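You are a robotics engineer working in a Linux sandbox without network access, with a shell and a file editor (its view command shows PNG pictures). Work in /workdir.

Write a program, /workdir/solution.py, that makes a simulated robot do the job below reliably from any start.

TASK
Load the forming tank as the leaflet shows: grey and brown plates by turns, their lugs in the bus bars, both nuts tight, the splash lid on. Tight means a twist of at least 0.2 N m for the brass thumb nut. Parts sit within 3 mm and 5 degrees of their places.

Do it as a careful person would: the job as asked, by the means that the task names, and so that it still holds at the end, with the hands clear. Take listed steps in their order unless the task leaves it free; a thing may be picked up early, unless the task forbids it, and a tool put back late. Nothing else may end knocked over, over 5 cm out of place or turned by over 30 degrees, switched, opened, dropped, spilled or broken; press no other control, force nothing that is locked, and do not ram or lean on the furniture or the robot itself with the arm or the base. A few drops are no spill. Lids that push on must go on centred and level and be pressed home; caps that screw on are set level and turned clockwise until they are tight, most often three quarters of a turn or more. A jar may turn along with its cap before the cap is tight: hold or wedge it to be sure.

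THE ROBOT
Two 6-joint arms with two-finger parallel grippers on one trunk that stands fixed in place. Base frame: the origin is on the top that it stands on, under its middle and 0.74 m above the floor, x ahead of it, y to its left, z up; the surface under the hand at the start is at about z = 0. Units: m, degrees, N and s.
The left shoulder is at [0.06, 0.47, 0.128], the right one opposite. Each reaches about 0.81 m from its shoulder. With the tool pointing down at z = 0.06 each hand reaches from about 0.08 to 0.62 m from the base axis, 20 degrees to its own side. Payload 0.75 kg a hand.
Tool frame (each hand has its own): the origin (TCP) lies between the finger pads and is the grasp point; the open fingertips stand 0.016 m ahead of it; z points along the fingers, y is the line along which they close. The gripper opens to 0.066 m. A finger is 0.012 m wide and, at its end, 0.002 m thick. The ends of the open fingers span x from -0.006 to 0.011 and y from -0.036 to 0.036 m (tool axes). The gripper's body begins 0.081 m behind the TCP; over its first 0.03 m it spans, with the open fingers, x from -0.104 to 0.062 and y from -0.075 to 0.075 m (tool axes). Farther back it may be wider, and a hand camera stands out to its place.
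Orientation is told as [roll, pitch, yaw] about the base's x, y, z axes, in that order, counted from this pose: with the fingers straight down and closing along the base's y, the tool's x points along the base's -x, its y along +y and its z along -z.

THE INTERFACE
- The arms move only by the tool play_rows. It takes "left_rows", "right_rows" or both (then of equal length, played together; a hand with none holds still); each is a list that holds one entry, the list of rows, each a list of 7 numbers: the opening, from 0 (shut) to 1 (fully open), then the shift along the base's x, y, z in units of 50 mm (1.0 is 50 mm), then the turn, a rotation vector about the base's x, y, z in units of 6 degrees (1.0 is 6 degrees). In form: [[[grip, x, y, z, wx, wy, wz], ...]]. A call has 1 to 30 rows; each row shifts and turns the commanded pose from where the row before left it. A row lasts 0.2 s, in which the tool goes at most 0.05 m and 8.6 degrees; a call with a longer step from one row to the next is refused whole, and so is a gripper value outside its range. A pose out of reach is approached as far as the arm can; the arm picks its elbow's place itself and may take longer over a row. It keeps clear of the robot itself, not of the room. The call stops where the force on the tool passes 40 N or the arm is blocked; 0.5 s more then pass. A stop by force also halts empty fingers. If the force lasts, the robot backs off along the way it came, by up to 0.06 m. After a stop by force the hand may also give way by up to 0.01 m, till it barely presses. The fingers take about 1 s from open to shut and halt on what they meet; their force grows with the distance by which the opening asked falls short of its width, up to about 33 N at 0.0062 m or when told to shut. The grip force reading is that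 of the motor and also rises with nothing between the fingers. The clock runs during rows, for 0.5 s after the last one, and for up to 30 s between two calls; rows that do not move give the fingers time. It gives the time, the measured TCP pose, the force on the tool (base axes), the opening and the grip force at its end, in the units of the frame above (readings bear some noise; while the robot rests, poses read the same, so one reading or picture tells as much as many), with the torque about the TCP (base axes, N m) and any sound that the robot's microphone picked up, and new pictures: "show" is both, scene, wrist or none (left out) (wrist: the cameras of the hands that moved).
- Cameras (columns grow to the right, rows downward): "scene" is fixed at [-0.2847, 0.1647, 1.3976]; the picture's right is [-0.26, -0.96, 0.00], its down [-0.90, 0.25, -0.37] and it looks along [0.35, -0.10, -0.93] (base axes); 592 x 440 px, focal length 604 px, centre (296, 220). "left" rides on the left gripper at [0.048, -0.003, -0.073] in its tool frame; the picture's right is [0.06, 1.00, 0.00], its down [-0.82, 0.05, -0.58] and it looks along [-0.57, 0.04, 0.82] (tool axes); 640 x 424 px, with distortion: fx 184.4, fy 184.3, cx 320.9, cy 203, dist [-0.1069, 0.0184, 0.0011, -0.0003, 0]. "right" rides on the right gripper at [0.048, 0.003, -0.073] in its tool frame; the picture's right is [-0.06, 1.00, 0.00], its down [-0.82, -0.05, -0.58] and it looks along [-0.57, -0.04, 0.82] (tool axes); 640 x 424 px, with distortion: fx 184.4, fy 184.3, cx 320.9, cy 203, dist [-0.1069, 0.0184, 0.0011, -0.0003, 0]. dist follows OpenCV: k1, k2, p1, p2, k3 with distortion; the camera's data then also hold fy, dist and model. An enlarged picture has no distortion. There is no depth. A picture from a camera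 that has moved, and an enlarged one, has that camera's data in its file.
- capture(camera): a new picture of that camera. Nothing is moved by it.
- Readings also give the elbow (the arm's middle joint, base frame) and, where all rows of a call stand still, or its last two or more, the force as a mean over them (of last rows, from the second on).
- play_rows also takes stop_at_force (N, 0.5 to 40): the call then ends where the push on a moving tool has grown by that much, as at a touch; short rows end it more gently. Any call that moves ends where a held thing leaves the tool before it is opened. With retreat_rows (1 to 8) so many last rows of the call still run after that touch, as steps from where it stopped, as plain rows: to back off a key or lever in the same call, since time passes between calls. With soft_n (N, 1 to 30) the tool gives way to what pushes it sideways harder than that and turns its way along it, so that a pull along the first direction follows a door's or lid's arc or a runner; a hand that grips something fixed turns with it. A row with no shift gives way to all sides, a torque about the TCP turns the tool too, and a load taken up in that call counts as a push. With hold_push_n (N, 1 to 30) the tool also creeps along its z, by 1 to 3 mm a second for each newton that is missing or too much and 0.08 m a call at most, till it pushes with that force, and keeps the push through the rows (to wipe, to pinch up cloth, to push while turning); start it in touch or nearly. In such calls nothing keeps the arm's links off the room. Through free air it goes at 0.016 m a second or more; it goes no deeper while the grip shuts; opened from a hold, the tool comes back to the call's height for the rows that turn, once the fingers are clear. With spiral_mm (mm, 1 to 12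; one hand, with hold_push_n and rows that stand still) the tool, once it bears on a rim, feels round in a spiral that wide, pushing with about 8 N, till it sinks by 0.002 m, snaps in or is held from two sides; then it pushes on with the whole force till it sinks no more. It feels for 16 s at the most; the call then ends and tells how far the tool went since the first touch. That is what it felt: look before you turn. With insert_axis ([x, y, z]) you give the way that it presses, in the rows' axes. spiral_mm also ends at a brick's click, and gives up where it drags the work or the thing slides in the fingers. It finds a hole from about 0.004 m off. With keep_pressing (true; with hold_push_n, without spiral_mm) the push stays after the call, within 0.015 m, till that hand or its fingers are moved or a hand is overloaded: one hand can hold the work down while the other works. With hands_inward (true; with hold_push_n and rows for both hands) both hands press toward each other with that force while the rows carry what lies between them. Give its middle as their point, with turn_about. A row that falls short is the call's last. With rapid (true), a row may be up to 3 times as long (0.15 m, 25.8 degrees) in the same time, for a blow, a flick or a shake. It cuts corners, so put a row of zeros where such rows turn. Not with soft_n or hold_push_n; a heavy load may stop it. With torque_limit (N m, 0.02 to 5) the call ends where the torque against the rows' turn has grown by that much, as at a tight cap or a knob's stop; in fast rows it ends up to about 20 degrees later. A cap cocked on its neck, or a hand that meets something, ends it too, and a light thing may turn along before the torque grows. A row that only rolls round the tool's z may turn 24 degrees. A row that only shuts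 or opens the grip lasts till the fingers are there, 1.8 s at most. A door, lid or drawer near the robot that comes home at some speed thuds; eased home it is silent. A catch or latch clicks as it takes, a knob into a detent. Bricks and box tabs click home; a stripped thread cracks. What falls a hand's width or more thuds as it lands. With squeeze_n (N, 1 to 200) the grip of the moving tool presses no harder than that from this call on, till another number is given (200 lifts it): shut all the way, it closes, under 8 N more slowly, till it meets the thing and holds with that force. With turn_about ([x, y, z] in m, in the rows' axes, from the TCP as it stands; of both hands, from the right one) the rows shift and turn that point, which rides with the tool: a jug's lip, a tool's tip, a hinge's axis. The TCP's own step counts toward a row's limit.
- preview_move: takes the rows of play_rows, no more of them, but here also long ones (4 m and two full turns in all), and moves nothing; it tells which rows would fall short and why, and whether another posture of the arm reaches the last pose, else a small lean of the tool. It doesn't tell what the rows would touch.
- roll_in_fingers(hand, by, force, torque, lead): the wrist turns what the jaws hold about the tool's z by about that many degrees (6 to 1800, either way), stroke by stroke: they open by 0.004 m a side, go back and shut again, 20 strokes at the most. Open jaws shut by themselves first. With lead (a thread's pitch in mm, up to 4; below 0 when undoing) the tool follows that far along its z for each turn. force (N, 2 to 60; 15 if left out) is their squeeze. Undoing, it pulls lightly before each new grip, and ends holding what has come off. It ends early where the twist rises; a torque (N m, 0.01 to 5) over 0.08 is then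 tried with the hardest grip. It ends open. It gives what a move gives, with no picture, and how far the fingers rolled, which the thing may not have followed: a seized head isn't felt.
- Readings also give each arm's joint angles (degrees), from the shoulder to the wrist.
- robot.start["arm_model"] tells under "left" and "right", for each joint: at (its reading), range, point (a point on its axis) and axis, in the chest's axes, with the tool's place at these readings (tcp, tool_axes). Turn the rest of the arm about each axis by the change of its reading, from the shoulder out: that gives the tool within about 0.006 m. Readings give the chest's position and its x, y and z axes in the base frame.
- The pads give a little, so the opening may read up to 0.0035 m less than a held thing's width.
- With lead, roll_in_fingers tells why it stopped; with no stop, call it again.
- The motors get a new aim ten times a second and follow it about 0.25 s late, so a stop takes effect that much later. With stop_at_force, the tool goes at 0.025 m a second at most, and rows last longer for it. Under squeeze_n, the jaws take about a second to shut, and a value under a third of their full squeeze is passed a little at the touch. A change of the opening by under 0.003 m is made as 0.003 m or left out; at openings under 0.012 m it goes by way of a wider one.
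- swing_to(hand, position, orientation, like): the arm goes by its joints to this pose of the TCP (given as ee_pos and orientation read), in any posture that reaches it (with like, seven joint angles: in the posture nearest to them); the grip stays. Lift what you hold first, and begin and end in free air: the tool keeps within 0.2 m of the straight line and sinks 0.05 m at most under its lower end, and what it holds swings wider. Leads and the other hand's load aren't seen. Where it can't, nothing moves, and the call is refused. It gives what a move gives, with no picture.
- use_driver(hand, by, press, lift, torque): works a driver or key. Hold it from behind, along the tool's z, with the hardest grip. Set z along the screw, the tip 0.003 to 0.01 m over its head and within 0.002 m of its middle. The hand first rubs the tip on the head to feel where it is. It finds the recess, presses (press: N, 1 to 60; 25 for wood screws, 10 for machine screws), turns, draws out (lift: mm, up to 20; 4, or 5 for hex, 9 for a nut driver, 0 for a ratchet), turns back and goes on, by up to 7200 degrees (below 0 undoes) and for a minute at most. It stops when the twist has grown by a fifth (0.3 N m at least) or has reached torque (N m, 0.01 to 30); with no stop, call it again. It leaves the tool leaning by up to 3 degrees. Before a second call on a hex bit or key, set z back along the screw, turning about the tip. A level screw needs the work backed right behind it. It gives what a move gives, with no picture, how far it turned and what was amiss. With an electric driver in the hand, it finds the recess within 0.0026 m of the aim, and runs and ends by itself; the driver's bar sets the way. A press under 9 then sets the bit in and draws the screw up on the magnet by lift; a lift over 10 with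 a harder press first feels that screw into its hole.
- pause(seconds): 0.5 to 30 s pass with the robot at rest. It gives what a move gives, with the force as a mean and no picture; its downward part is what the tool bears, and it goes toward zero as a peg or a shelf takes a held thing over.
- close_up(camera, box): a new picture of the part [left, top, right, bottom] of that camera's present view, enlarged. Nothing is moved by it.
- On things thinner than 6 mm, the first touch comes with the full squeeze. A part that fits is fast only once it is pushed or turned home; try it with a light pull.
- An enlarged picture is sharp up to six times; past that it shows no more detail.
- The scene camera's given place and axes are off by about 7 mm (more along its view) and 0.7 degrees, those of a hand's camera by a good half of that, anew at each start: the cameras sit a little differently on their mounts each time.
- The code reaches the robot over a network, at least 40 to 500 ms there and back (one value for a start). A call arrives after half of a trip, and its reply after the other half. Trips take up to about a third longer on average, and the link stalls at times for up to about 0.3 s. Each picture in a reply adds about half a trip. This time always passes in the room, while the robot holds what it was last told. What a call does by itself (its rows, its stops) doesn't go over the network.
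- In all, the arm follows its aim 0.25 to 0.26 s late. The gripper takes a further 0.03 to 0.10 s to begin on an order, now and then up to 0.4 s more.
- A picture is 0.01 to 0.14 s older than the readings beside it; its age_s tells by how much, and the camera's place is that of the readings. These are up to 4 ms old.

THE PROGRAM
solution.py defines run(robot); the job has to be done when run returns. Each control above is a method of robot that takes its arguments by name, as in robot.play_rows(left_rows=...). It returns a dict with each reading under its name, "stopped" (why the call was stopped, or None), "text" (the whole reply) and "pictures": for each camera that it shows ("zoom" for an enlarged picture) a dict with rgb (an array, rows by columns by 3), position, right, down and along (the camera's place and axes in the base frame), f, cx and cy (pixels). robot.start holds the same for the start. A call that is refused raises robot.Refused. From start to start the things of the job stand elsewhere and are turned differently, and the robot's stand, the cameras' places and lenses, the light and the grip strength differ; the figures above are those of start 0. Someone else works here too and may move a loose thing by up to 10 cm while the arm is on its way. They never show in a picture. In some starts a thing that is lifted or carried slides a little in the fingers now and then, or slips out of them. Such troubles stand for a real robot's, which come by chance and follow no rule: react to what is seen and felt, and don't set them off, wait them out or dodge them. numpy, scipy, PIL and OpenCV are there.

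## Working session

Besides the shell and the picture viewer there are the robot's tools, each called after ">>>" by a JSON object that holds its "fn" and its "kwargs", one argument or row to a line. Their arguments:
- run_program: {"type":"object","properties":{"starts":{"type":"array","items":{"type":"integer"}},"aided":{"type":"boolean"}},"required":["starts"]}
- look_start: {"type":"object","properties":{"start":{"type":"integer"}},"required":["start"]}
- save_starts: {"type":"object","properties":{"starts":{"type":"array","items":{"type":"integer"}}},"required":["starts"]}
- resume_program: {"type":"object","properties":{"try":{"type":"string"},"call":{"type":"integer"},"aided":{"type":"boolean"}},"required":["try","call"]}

Start 0 reads:
t: 0.0
left_ee_pos: [0.281, 0.0625, 0.2684]
left_orientation: [0.8, 0.6, -0.4]
left_wrist_force: [-0.2, 0.3, -0.1]
left_moment: [-0.03, -0.03, 0.0]
left_grip_width: 0.066
left_grip_force: 0.0
left_joint angles: [61.5, 25.3, 0.0, 46.4, 0.1, 109.3, 61.1]
left_elbow: [0.1471, 0.3099, 0.3741]
right_ee_pos: [0.3088, -0.1694, 0.2694]
right_orientation: [-0.5, 0.7, 0.3]
right_wrist_force: [0.4, 0.4, -0.4]
right_moment: [0.0, -0.03, -0.06]
right_grip_width: 0.066
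right_grip_force: 0.1
right_joint angles: [50.3, 7.4, 0.0, 72.7, 0.2, 100.8, 49.9]
right_elbow: [0.122, -0.395, 0.4179]
chest position: [0.0001, 0.0001, 0.1279]
chest axes: [[1.0, -0.0004, 0.0], [0.0004, 1.0, 0.0], [0.0, 0.0, 1.0]]
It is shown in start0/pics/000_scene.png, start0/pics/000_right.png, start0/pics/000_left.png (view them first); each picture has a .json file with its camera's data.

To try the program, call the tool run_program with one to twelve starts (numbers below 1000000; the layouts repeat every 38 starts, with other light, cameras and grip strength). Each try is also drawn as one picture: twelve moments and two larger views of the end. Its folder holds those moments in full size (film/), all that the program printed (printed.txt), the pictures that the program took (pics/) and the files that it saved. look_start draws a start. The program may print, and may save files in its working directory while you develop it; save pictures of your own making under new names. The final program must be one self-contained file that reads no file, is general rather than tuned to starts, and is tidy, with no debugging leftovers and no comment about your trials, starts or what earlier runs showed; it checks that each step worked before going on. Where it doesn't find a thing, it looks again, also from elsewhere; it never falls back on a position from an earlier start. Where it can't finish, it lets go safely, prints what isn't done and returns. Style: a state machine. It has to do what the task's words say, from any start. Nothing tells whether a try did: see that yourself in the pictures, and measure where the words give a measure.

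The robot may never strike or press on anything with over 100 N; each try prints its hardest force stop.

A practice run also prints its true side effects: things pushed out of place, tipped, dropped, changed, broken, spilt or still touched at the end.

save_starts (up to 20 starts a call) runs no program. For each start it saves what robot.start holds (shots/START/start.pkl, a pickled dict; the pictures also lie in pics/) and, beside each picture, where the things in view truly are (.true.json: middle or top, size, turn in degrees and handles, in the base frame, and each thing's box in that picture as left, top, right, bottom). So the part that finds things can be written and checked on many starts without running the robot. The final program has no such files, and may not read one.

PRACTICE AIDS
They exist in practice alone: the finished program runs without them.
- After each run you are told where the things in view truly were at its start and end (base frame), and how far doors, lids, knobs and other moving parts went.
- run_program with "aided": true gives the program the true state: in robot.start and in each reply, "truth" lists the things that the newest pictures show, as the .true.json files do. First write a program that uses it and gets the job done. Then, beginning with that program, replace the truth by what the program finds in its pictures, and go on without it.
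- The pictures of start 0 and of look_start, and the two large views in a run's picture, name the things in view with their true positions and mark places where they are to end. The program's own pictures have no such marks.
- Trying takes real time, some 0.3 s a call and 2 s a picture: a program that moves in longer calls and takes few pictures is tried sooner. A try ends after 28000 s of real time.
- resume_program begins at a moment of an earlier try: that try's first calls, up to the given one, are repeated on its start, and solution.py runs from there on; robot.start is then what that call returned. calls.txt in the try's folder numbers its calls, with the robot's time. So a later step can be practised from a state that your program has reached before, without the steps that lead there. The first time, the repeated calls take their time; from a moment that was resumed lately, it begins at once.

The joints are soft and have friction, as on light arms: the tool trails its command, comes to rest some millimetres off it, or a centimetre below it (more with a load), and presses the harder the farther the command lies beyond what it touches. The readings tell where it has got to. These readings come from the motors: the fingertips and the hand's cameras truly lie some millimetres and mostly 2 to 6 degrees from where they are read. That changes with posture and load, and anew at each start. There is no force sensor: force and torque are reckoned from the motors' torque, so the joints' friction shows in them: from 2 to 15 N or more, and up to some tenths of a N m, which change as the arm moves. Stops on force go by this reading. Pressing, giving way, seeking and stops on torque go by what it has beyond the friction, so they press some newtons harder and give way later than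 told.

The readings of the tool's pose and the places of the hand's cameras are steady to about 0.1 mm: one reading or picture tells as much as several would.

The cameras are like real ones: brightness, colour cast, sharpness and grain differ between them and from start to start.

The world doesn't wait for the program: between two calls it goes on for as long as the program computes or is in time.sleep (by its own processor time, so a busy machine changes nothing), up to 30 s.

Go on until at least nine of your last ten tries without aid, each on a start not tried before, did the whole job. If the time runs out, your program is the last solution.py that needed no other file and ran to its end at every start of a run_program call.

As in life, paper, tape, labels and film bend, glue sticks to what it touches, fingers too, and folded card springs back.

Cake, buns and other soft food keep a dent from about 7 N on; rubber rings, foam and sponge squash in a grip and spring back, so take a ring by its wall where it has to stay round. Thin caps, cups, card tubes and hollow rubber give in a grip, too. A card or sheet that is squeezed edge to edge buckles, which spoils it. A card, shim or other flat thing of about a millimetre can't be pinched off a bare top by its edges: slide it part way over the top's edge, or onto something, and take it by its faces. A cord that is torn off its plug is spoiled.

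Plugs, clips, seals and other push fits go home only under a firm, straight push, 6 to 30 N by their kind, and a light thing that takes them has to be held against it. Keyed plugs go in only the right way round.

```bash
cd /workdir; ls -laR . | head -50; cat start0/pics/*.json; nproc; free -g; python3 -V; pip list 2>/dev/null
```

```text
.:
total 16
drwxr-xr-x  4 agent agent 4096 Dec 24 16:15 .
drwxr-xr-x 22 root  root  4096 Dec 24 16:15 ..
drwxr-xr-x  2 agent agent 4096 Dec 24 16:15 pics
drwxr-xr-x  3 agent agent 4096 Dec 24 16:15 start0

./pics:
total 8
drwxr-xr-x 2 agent agent 4096 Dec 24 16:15 .
drwxr-xr-x 4 agent agent 4096 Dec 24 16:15 ..

./start0:
total 12
drwxr-xr-x 3 agent agent 4096 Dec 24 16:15 .
drwxr-xr-x 4 agent agent 4096 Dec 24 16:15 ..
drwxr-xr-x 2 agent agent 4096 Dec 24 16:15 pics

./start0/pics:
total 1124
drwxr-xr-x 2 agent agent   4096 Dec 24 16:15 .
drwxr-xr-x 3 agent agent   4096 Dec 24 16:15 ..
-rw-r--r-- 1 agent agent    277 Jan  1  1970 000_left.json
-rw-r--r-- 1 agent agent 425367 Jan  1  1970 000_left.png
-rw-r--r-- 1 agent agent    280 Jan  1  1970 000_right.json
-rw-r--r-- 1 agent agent 362180 Jan  1  1970 000_right.png
-rw-r--r-- 1 agent agent    199 Jan  1  1970 000_scene.json
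-rw-r--r-- 1 agent agent 336770 Jan  1  1970 000_scene.png
{"position": [0.2335, 0.0587, 0.3419], "right": [-0.0534, 0.9985, 0.0164], "down": [0.8232, 0.0347, 0.5667], "along": [0.5652, 0.0437, -0.8239], "f": 184.4, "cx": 320.9, "cy": 203.0, "fy": 184.3, "dist": [-0.1069, 0.0184, 0.0011, -0.0003, 0], "model": "radial", "age_s": 0.039}{"position": [0.2616, -0.1658, 0.3434], "right": [0.0545, 0.9985, -0.0092], "down": [0.8246, -0.0398, 0.5642], "along": [0.5631, -0.0384, -0.8255], "f": 184.4, "cx": 320.9, "cy": 203.0, "fy": 184.3, "dist": [-0.1069, 0.0184, 0.0011, -0.0003, 0], "model": "radial", "age_s": 0.027}{"position": [-0.2847, 0.1647, 1.3976], "right": [-0.2639, -0.9645, 0.0], "down": [-0.8971, 0.2455, -0.3674], "along": [0.3543, -0.097, -0.9301], "f": 604.4, "cx": 296.0, "cy": 220.0, "age_s": 0.065}2
               total        used        free      shared  buff/cache   available
Mem:               3           0           3           0           0           3
Swap:              0           0           0
Python 3.13.15
```

View /workdir/start0/pics/000_scene.png

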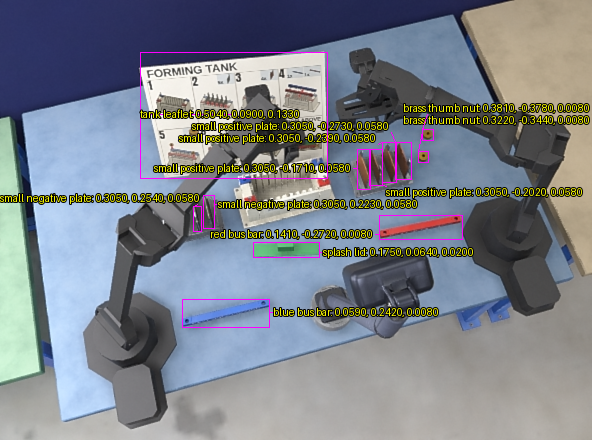

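View /workdir/start0/pics/000_right.png

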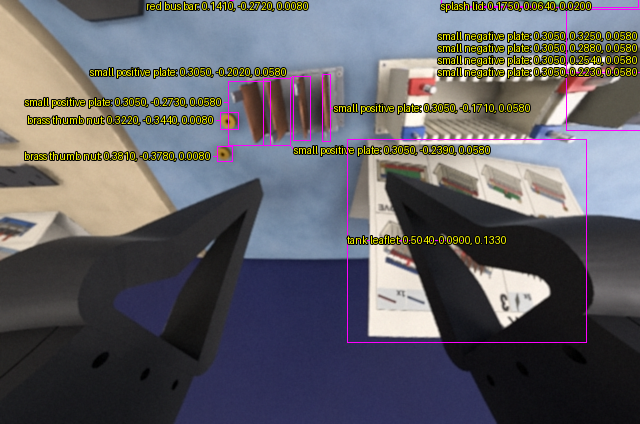

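View /workdir/start0/pics/000_left.png

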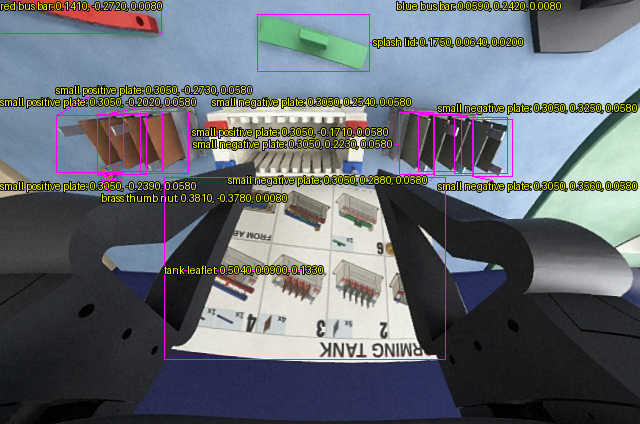

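>>> {"fn": "save_starts", "kwargs": {
  "starts": [0,1,2,3,4,5,6,7,8,9,10,11,12,13,14,15,16,17,18,19]
}}

```text
shots/0: start.pkl, pics/000_scene.true.json, pics/000_right.true.json, pics/000_left.true.json
shots/1: start.pkl, pics/000_scene.true.json, pics/000_right.true.json, pics/000_left.true.json
shots/2: start.pkl, pics/000_scene.true.json, pics/000_right.true.json, pics/000_left.true.json
shots/3: start.pkl, pics/000_scene.true.json, pics/000_right.true.json, pics/000_left.true.json
shots/4: start.pkl, pics/000_scene.true.json, pics/000_right.true.json, pics/000_left.true.json
shots/5: start.pkl, pics/000_scene.true.json, pics/000_right.true.json, pics/000_left.true.json
shots/6: start.pkl, pics/000_scene.true.json, pics/000_right.true.json, pics/000_left.true.json
shots/7: start.pkl, pics/000_scene.true.json, pics/000_right.true.json, pics/000_left.true.json
shots/8: start.pkl, pics/000_scene.true.json, pics/000_right.true.json, pics/000_left.true.json
shots/9: start.pkl, pics/000_scene.true.json, pics/000_right.true.json, pics/000_left.true.json
shots/10: start.pkl, pics/000_scene.true.json, pics/000_right.true.json, pics/000_left.true.json
shots/11: start.pkl, pics/000_scene.true.json, pics/000_right.true.json, pics/000_left.true.json
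shots/12: start.pkl, pics/000_scene.true.json, pics/000_right.true.json, pics/000_left.true.json
shots/13: start.pkl, pics/000_scene.true.json, pics/000_right.true.json, pics/000_left.true.json
shots/14: start.pkl, pics/000_scene.true.json, pics/000_right.true.json, pics/000_left.true.json
shots/15: start.pkl, pics/000_scene.true.json, pics/000_right.true.json, pics/000_left.true.json
shots/16: start.pkl, pics/000_scene.true.json, pics/000_right.true.json, pics/000_left.true.json
shots/17: start.pkl, pics/000_scene.true.json, pics/000_right.true.json, pics/000_left.true.json
shots/18: start.pkl, pics/000_scene.true.json, pics/000_right.true.json, pics/000_left.true.json
shots/19: start.pkl, pics/000_scene.true.json, pics/000_right.true.json, pics/000_left.true.json
```

>>> {"fn": "look_start", "kwargs": {
  "start": 1
}}

```text
t: 0.0
left_ee_pos: [0.3962, 0.4692, 0.264]
left_orientation: [0.1, 0.8, 0.0]
left_wrist_force: [0.4, -0.6, -0.6]
left_moment: [0.03, 0.03, 0.02]
left_grip_width: 0.0659
left_grip_force: 0.0
left_joint angles: [0.2, -3.6, 0.0, 87.3, -0.1, 97.1, 0.2]
left_elbow: [0.1008, 0.47, 0.4311]
right_ee_pos: [0.2777, -0.3618, 0.2707]
right_orientation: [-0.2, 0.7, 0.0]
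right_wrist_force: [-0.2, -0.5, 0.6]
right_moment: [0.04, -0.05, -0.02]
right_grip_width: 0.0659
right_grip_force: 0.0
right_joint angles: [26.3, -20.9, 0.0, 103.1, 0.2, 98.6, 26.2]
right_elbow: [0.014, -0.493, 0.4301]
chest position: [-0.0001, -0.0001, 0.1279]
chest axes: [[1.0, -0.0004, 0.0], [0.0004, 1.0, 0.0], [0.0, 0.0, 1.0]]
pictures: runs/002_start1/pics/000_scene.png, runs/002_start1/pics/000_right.png, runs/002_start1/pics/000_left.png
```

```bash
cd /workdir; ls shots/0 shots/0/pics; cat shots/0/pics/000_scene.true.json; echo; python3 -c "
import pickle
d=pickle.load(open('shots/0/start.pkl','rb'))
for k,v in d.items():
    if k=='pictures':
        for c,p in v.items(): print(c,{a:(b if a!='rgb' else b.shape) for a,b in p.items()})
    else: print(k,v)
"; python3 -c "import numpy,scipy,cv2,PIL;print(numpy.__version__,scipy.__version__,cv2.__version__,PIL.__version__)"; python3 -c "import matplotlib"
```

```text
shots/0:
pics
start.pkl

shots/0/pics:
000_left.json
000_left.png
000_left.true.json
000_right.json
000_right.png
000_right.true.json
000_scene.json
000_scene.png
000_scene.true.json
{"time_s": 0.0, "things": [{"name": "small negative plate", "centre": [0.305, 0.356, 0.058], "size": [0.003, 0.076, 0.104], "yaw": -90.0, "tilt": 2, "foot_top_z": [0.006, 0.11]}, {"name": "small negative plate", "centre": [0.305, 0.325, 0.058], "size": [0.003, 0.076, 0.104], "yaw": 90.0, "tilt": 2, "foot_top_z": [0.006, 0.11]}, {"name": "small negative plate", "centre": [0.305, 0.288, 0.058], "size": [0.003, 0.076, 0.104], "yaw": -90.0, "tilt": 2, "foot_top_z": [0.006, 0.11]}, {"name": "small negative plate", "centre": [0.305, 0.254, 0.058], "size": [0.003, 0.076, 0.104], "yaw": 90.0, "tilt": 2, "foot_top_z": [0.006, 0.11], "box": [193, 206, 201, 231]}, {"name": "small negative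 plate", "centre": [0.305, 0.223, 0.058], "size": [0.003, 0.076, 0.104], "yaw": -90.0, "tilt": 2, "foot_top_z": [0.006, 0.11], "box": [203, 195, 214, 228]}, {"name": "small positive plate", "centre": [0.305, -0.171, 0.058], "size": [0.003, 0.076, 0.104], "yaw": -90.0, "tilt": 2, "foot_top_z": [0.006, 0.11], "box": [357, 149, 370, 189]}, {"name": "small positive plate", "centre": [0.305, -0.202, 0.058], "size": [0.003, 0.076, 0.104], "yaw": 90.0, "tilt": 2, "foot_top_z": [0.006, 0.11], "box": [369, 149, 382, 185]}, {"name": "small positive plate", "centre": [0.305, -0.239, 0.058], "size": [0.003, 0.076, 0.104], "yaw": -90.0, "tilt": 2, "foot_top_z": [0.006, 0.11], "box": [382, 142, 396, 182]}, {"name": "small positive plate", "centre": [0.305, -0.273, 0.058], "size": [0.003, 0.076, 0.104], "yaw": 90.0, "tilt": 2, "foot_top_z": [0.006, 0.11], "box": [395, 142, 411, 179]}, {"name": "red bus bar", "centre": [0.141, -0.272, 0.008], "size": [0.206, 0.016, 0.016], "yaw": 86.0, "tilt": 0, "foot_top_z": [0.0, 0.016], "box": [379, 215, 462, 239]}, {"name": "blue bus bar", "centre": [0.059, 0.242, 0.008], "size": [0.206, 0.016, 0.016], "yaw": 88.0, "tilt": 0, "foot_top_z": [0.0, 0.016], "box": [182, 299, 269, 327]}, {"name": "splash lid", "centre": [0.175, 0.064, 0.02], "size": [0.162, 0.033, 0.04], "yaw": -103.0, "tilt": 0, "foot_top_z": [0.0, 0.04], "box": [253, 242, 319, 257]}, {"name": "brass thumb nut", "centre": [0.322, -0.344, 0.008], "size": [0.026, 0.026, 0.015], "yaw": 21.0, "tilt": 0, "foot_top_z": [0.0, 0.015], "box": [418, 151, 428, 162]}, {"name": "brass thumb nut", "centre": [0.381, -0.378, 0.008], "size": [0.026, 0.026, 0.015], "yaw": 169.0, "tilt": 0, "foot_top_z": [0.0, 0.015], "box": [422, 129, 433, 140]}, {"name": "tank leaflet", "centre": [0.504, 0.09, 0.133],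 "size": [0.42, 0.193, 0.265], "yaw": -100.0, "tilt": 0, "foot_top_z": [0.0, 0.265], "box": [140, 52, 327, 178]}]}
stopped None
text t: 0.0
left_ee_pos: [0.281, 0.0625, 0.2684]
left_orientation: [0.8, 0.6, -0.4]
left_wrist_force: [-0.2, 0.3, -0.1]
left_moment: [-0.03, -0.03, 0.0]
left_grip_width: 0.066
left_grip_force: 0.0
left_joint angles: [61.5, 25.3, 0.0, 46.4, 0.1, 109.3, 61.1]
left_elbow: [0.1471, 0.3099, 0.3741]
right_ee_pos: [0.3088, -0.1694, 0.2694]
right_orientation: [-0.5, 0.7, 0.3]
right_wrist_force: [0.4, 0.4, -0.4]
right_moment: [0.0, -0.03, -0.06]
right_grip_width: 0.066
right_grip_force: 0.1
right_joint angles: [50.3, 7.4, 0.0, 72.7, 0.2, 100.8, 49.9]
right_elbow: [0.122, -0.395, 0.4179]
chest position: [0.0001, 0.0001, 0.1279]
chest axes: [[1.0, -0.0004, 0.0], [0.0004, 1.0, 0.0], [0.0, 0.0, 1.0]]
t 0.0
left_ee_pos [0.281, 0.0625, 0.2684]
left_orientation [0.8, 0.6, -0.4]
left_wrist_force [-0.2, 0.3, -0.1]
left_moment [-0.03, -0.03, 0.0]
left_grip_width 0.066
left_grip_force 0.0
left_joint angles [61.5, 25.3, 0.0, 46.4, 0.1, 109.3, 61.1]
left_elbow [0.1471, 0.3099, 0.3741]
right_ee_pos [0.3088, -0.1694, 0.2694]
right_orientation [-0.5, 0.7, 0.3]
right_wrist_force [0.4, 0.4, -0.4]
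right_moment [0.0, -0.03, -0.06]
right_grip_width 0.066
right_grip_force 0.1
right_joint angles [50.3, 7.4, 0.0, 72.7, 0.2, 100.8, 49.9]
right_elbow [0.122, -0.395, 0.4179]
chest position [0.0001, 0.0001, 0.1279]
chest axes [[1.0, -0.0004, 0.0], [0.0004, 1.0, 0.0], [0.0, 0.0, 1.0]]
scene {'position': array([-0.2847,  0.1647,  1.3976]), 'right': array([-0.2639, -0.9645,  0.    ]), 'down': array([-0.8971,  0.2455, -0.3674]), 'along': array([ 0.3543, -0.097 , -0.9301]), 'f': 604.4, 'cx': 296.0, 'cy': 220.0, 'age_s': 0.065, 'rgb': (440, 592, 3)}
right {'position': array([ 0.2616, -0.1658,  0.3434]), 'right': array([ 0.0545,  0.9985, -0.0092]), 'down': array([ 0.8246, -0.0398,  0.5642]), 'along': array([ 0.5631, -0.0384, -0.8255]), 'f': 184.4, 'cx': 320.9, 'cy': 203.0, 'fy': 184.3, 'dist': array([-0.1069,  0.0184,  0.0011, -0.0003,  0.    ]), 'model': 'radial', 'age_s': 0.027, 'rgb': (424, 640, 3)}
left {'position': array([0.2335, 0.0587, 0.3419]), 'right': array([-0.0534,  0.9985,  0.0164]), 'down': array([0.8232, 0.0347, 0.5667]), 'along': array([ 0.5652,  0.0437, -0.8239]), 'f': 184.4, 'cx': 320.9, 'cy': 203.0, 'fy': 184.3, 'dist': array([-0.1069,  0.0184,  0.0011, -0.0003,  0.    ]), 'model': 'radial', 'age_s': 0.039, 'rgb': (424, 640, 3)}
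arm_model {'left': {'at': [61.45, 25.31, 0.0, 46.41, 0.14, 109.31, 61.11], 'range': [[-175.0, 175.0], [-104.0, 70.0], [0.0, 0.0], [2.0, 178.0], [-175.0, 175.0], [-105.0, 126.0], [-175.0, 175.0]], 'point': [[0.06, 0.47, -0.048], [0.06, 0.47, 0.0], [0.06, 0.47, 0.0], [0.147, 0.3101, 0.2458], [0.2378, 0.1432, 0.3085], [0.2831, 0.0598, 0.3399], [0.282, 0.0614, 0.2352]], 'axis': [[0.0, 0.0, -1.0], [0.8784, 0.4779, 0.0], [0.0, 0.0, 0.0], [0.8784, 0.4779, 0.0], [-0.4537, 0.8341, -0.3137], [0.8788, 0.4772, -0.0024], [0.0107, -0.0147, 0.9998]], 'slides': [False, False, False, False, False, False, False], 'tcp': [0.2811, 0.0628, 0.1402], 'tool_axes': [[-0.9999, 0.006, 0.01], [0.0061, 0.9999, 0.0146], [-0.0099, 0.0146, -0.9998]]}, 'right': {'at': [50.27, 7.44, 0.0, 72.71, 0.22, 100.75, 49.95], 'range': [[-175.0, 175.0], [-104.0, 70.0], [0.0, 0.0], [2.0, 178.0], [-175.0, 175.0], [-105.0, 126.0], [-175.0, 175.0]], 'point': [[0.06, -0.47, -0.048], [0.06, -0.47, 0.0], [0.06, -0.47, 0.0], [0.1226, -0.3947, 0.2898], [0.2485, -0.2432, 0.324], [0.3115, -0.1674, 0.3411], [0.3101, -0.1684, 0.2364]], 'axis': [[0.0, 0.0, 1.0], [-0.7691, 0.6392, 0.0], [0.0, 0.0, 0.0], [-0.7691, 0.6392, 0.0], [0.6297, 0.7577, 0.1711], [-0.7695, 0.6387, 0.0038], [-0.0129, -0.0097, -0.9999]], 'slides': [False, False, False, False, False, False, False], 'tcp': [0.309, -0.1693, 0.1414], 'tool_axes': [[-0.9999, -0.0054, 0.0122], [-0.0056, 0.9999, -0.0096], [-0.0121, -0.0097, -0.9999]]}}
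2.3.5 1.16.1 4.12.0 12.3.0Traceback (most recent call last):
  File "<string>", line 1, in <module>
    import matplotlib
ModuleNotFoundError: No module named 'matplotlib'
```

View /workdir/runs/002_start1/pics/000_scene.png

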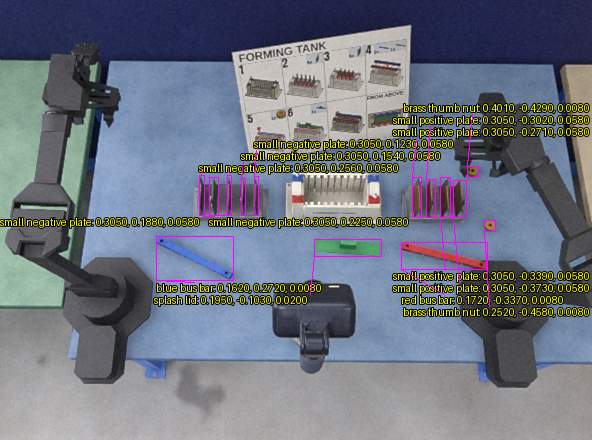

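>>> {"fn": "save_starts", "kwargs": {
  "starts": [20,21,22,23,24,25,26,27,28,29,30,31,32,33,34,35,36,37]
}}

```text
shots/20: start.pkl, pics/000_scene.true.json, pics/000_right.true.json, pics/000_left.true.json
shots/21: start.pkl, pics/000_scene.true.json, pics/000_right.true.json, pics/000_left.true.json
shots/22: start.pkl, pics/000_scene.true.json, pics/000_right.true.json, pics/000_left.true.json
shots/23: start.pkl, pics/000_scene.true.json, pics/000_right.true.json, pics/000_left.true.json
shots/24: start.pkl, pics/000_scene.true.json, pics/000_right.true.json, pics/000_left.true.json
shots/25: start.pkl, pics/000_scene.true.json, pics/000_right.true.json, pics/000_left.true.json
shots/26: start.pkl, pics/000_scene.true.json, pics/000_right.true.json, pics/000_left.true.json
shots/27: start.pkl, pics/000_scene.true.json, pics/000_right.true.json, pics/000_left.true.json
shots/28: start.pkl, pics/000_scene.true.json, pics/000_right.true.json, pics/000_left.true.json
shots/29: start.pkl, pics/000_scene.true.json, pics/000_right.true.json, pics/000_left.true.json
shots/30: start.pkl, pics/000_scene.true.json, pics/000_right.true.json, pics/000_left.true.json
shots/31: start.pkl, pics/000_scene.true.json, pics/000_right.true.json, pics/000_left.true.json
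shots/32: start.pkl, pics/000_scene.true.json, pics/000_right.true.json, pics/000_left.true.json
shots/33: start.pkl, pics/000_scene.true.json, pics/000_right.true.json, pics/000_left.true.json
shots/34: start.pkl, pics/000_scene.true.json, pics/000_right.true.json, pics/000_left.true.json
shots/35: start.pkl, pics/000_scene.true.json, pics/000_right.true.json, pics/000_left.true.json
shots/36: start.pkl, pics/000_scene.true.json, pics/000_right.true.json, pics/000_left.true.json
shots/37: start.pkl, pics/000_scene.true.json, pics/000_right.true.json, pics/000_left.true.json
```

```bash
cd /workdir; cat > solution.py <<'E'
import numpy as np
from PIL import Image
def run(robot):
    def cu(name, box, cam='scene'):
        r = robot.close_up(camera=cam, box=box)
        p = r['pictures']['zoom']
        print(name, p['rgb'].shape, {k:v for k,v in p.items() if k!='rgb'}, r.get('t'))
        print(r['text'])
    cu('leaf', [230,20,420,180])
    cu('l1', [235,55,330,115])
    cu('l2', [320,35,415,100])
    cu('l3', [235,100,330,170])
    cu('l4', [320,85,420,155])
    cu('tank', [280,160,390,235])
    cu('rackL', [185,160,275,230])
    cu('rackR', [395,160,505,240])
    cu('bar', [395,225,495,285])
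    cu('bar2', [150,225,250,290])
    cu('lid', [300,220,395,275])
E
```

```text
(no output)
```

>>> {"fn": "run_program", "kwargs": {
  "starts": [1],
  "aided": true
}}

```text
start 1: the program ran to its end; ended at 2 s after 11 calls; force stops 0; side effects: none; picture: runs/004_start1/film.png
truly, at the start (base frame, m): small negative plate middle [0.305, 0.256, 0.058], turned -90.0 degrees; small negative plate middle [0.305, 0.225, 0.058], turned 90.0 degrees; small negative plate middle [0.305, 0.188, 0.058], turned -90.0 degrees; small negative plate middle [0.305, 0.154, 0.058], turned 90.0 degrees; small negative plate middle [0.305, 0.123, 0.058], turned -90.0 degrees; small positive plate middle [0.305, -0.271, 0.058], turned -90.0 degrees; small positive plate middle [0.305, -0.302, 0.058], turned 90.0 degrees; small positive plate middle [0.305, -0.339, 0.058], turned -90.0 degrees; small positive plate middle [0.305, -0.373, 0.058], turned 90.0 degrees; red bus bar middle [0.172, -0.337, 0.008], turned 76.0 degrees; blue bus bar middle [0.162, 0.272, 0.008], turned -116.0 degrees; splash lid middle [0.195, -0.103, 0.02], turned 86.0 degrees; brass thumb nut middle [0.252, -0.458, 0.008], turned -166.0 degrees; brass thumb nut middle [0.401, -0.429, 0.008], turned -104.0 degrees
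truly, at the end (base frame, m): small negative plate middle [0.305, 0.256, 0.058], turned -90.0 degrees; small negative plate middle [0.305, 0.225, 0.058], turned 90.0 degrees; small negative plate middle [0.305, 0.188, 0.058], turned -90.0 degrees; small negative plate middle [0.305, 0.154, 0.058], turned 90.0 degrees; small negative plate middle [0.305, 0.123, 0.058], turned -90.0 degrees; small positive plate middle [0.305, -0.271, 0.058], turned -90.0 degrees; small positive plate middle [0.305, -0.302, 0.058], turned 90.0 degrees; small positive plate middle [0.305, -0.339, 0.058], turned -90.0 degrees; small positive plate middle [0.305, -0.373, 0.058], turned 90.0 degrees; red bus bar middle [0.172, -0.337, 0.008], turned 76.0 degrees; blue bus bar middle [0.162, 0.272, 0.008], turned -116.0 degrees; splash lid middle [0.195, -0.103, 0.02], turned 86.0 degrees; brass thumb nut middle [0.252, -0.458, 0.008], turned -166.0 degrees; brass thumb nut middle [0.401, -0.429, 0.008], turned -104.0 degrees
array([-0.2765,  0.0152,  1.4258]), 'right': array([-0.0018, -1.    ,  0.    ]), 'down': array([-0.9318,  0.0016, -0.3629]), 'along': array([ 3.629e-01, -6.000e-04, -9.318e-01]), 'f': 3766.6, 'cx': 380.1, 'cy': 749.7, 'age_s': 0.107} None
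6.23 times; it has an f, cx and cy of its own
l4 (440, 592, 3) {'position': array([-0.2765,  0.0152,  1.4258]), 'right': array([-0.0018, -1.    ,  0.    ]), 'down': array([-0.9318,  0.0016, -0.3629]), 'along': array([ 3.629e-01, -6.000e-04, -9.318e-01]), 'f': 3578.3, 'cx': -142.1, 'cy': 812.0, 'age_s': 0.088} None
5.92 times; it has an f, cx and cy of its own
tank (440, 592, 3) {'position': array([-0.2765,  0.0152,  1.4258]), 'right': array([-0.0018, -1.    ,  0.    ]), 'down': array([-0.9318,  0.0016, -0.3629]), 'along': array([ 3.629e-01, -6.000e-04, -9.318e-01]), 'f': 3253.0, 'cx': 86.1, 'cy': 341.1, 'age_s': 0.069} None
5.38 times; it has an f, cx and cy of its own
rackL (440, 592, 3) {'position': array([-0.2765,  0.0152,  1.4258]), 'right': array([-0.0018, -1.    ,  0.    ]), 'down': array([-0.9318,  0.0016, -0.3629]), 'along': array([ 3.629e-01, -6.000e-04, -9.318e-01]), 'f': 3799.4, 'cx': 710.9, 'cy': 377.1, 'age_s': 0.116} None
6.29 times; it has an f, cx and cy of its own
rackR (440, 592, 3) {'position': array([-0.2765,  0.0152,  1.4258]), 'right': array([-0.0018, -1.    ,  0.    ]), 'down': array([-0.9318,  0.0016, -0.3629]), 'along': array([ 3.629e-01, -6.000e-04, -9.318e-01]), 'f': 3253.0, 'cx': -532.8, 'cy': 327.6, 'age_s': 0.107} None
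5.38 times; it has an f, cx and cy of its own
bar (440, 592, 3) {'position': array([-0.2765,  0.0152,  1.4258]), 'right': array([-0.0018, -1.    ,  0.    ]), 'down': array([-0.9318,  0.0016, -0.3629]), 'along': array([ 3.629e-01, -6.000e-04, -9.318e-01]), 'f': 3578.3, 'cx': -586.1, 'cy': 12.8, 'age_s': 0.098} None
5.92 times; it has an f, cx and cy of its own
bar2 (440, 592, 3) {'position': array([-0.2765,  0.0152,  1.4258]), 'right': array([-0.0018, -1.    ,  0.    ]), 'down': array([-0.9318,  0.0016, -0.3629]), 'along': array([ 3.629e-01, -6.000e-04, -9.318e-01]), 'f': 3578.3, 'cx': 864.3, 'cy': -2.0, 'age_s': 0.079} None
5.92 times; it has an f, cx and cy of its own
lid (440, 592, 3) {'position': array([-0.2765,  0.0152,  1.4258]), 'right': array([-0.0018, -1.    ,  0.    ]), 'down': array([-0.9318,  0.0016, -0.3629]), 'along': array([ 3.629e-01, -6.000e-04, -9.318e-01]), 'f': 3766.6, 'cx': -24.9, 'cy': 48.6, 'age_s': 0.06} None
6.23 times; it has an f, cx and cy of its own
```

```bash
cd /workdir; ls runs/004_start1 runs/004_start1/*; cat runs/004_start1/calls.txt
```

```text
runs/004_start1/calls.txt
runs/004_start1/film.png
runs/004_start1/printed.txt
runs/004_start1/solution.py

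runs/004_start1:
calls.txt
film
film.png
pics
printed.txt
solution.py

runs/004_start1/film:
00_0s.png
01_0s.png
02_0s.png
03_0s.png
04_0s.png
05_0s.png
06_2s.png
07_2s.png
08_2s.png
09_2s.png
10_2s.png
11_2s.png

runs/004_start1/pics:
000_left.json
000_left.png
000_right.json
000_right.png
000_scene.json
000_scene.png
001_zoom.json
001_zoom.png
002_zoom.json
002_zoom.png
003_zoom.json
003_zoom.png
004_zoom.json
004_zoom.png
005_zoom.json
005_zoom.png
006_zoom.json
006_zoom.png
007_zoom.json
007_zoom.png
008_zoom.json
008_zoom.png
009_zoom.json
009_zoom.png
010_zoom.json
010_zoom.png
011_zoom.json
011_zoom.png
1 0.1 s close_up
2 0.3 s close_up
3 0.5 s close_up
4 0.6 s close_up
5 0.8 s close_up
6 1.0 s close_up
7 1.2 s close_up
8 1.4 s close_up
9 1.6 s close_up
10 1.7 s close_up
11 1.9 s close_up
```

```bash
cd /workdir; mkdir -p v; cat > mont.py <<'E'
import sys
from PIL import Image
def mont(files,out,cols=2,scale=1.0):
    ims=[Image.open(f).convert('RGB') if isinstance(f,str) else Image.fromarray(f) for f in files]
    ims=[i.resize((int(i.width*scale),int(i.height*scale)),Image.LANCZOS) for i in ims]
    w=max(i.width for i in ims);h=max(i.height for i in ims)
    rows=(len(ims)+cols-1)//cols
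    M=Image.new('RGB',(w*cols,h*rows))
    for k,i in enumerate(ims): M.paste(i,((k%cols)*w,(k//cols)*h))
    M.save(out)
if __name__=='__main__':
    mont(sys.argv[4:],sys.argv[1],int(sys.argv[2]),float(sys.argv[3]))
E
P=runs/004_start1/pics; python3 mont.py v/a.png 2 1.5 $P/002_zoom.png $P/003_zoom.png $P/004_zoom.png $P/005_zoom.png;  python3 mont.py v/b.png 2 1.4 $P/00[6-9]_zoom.png $P/01?_zoom.png
```

```text
(no output)
```

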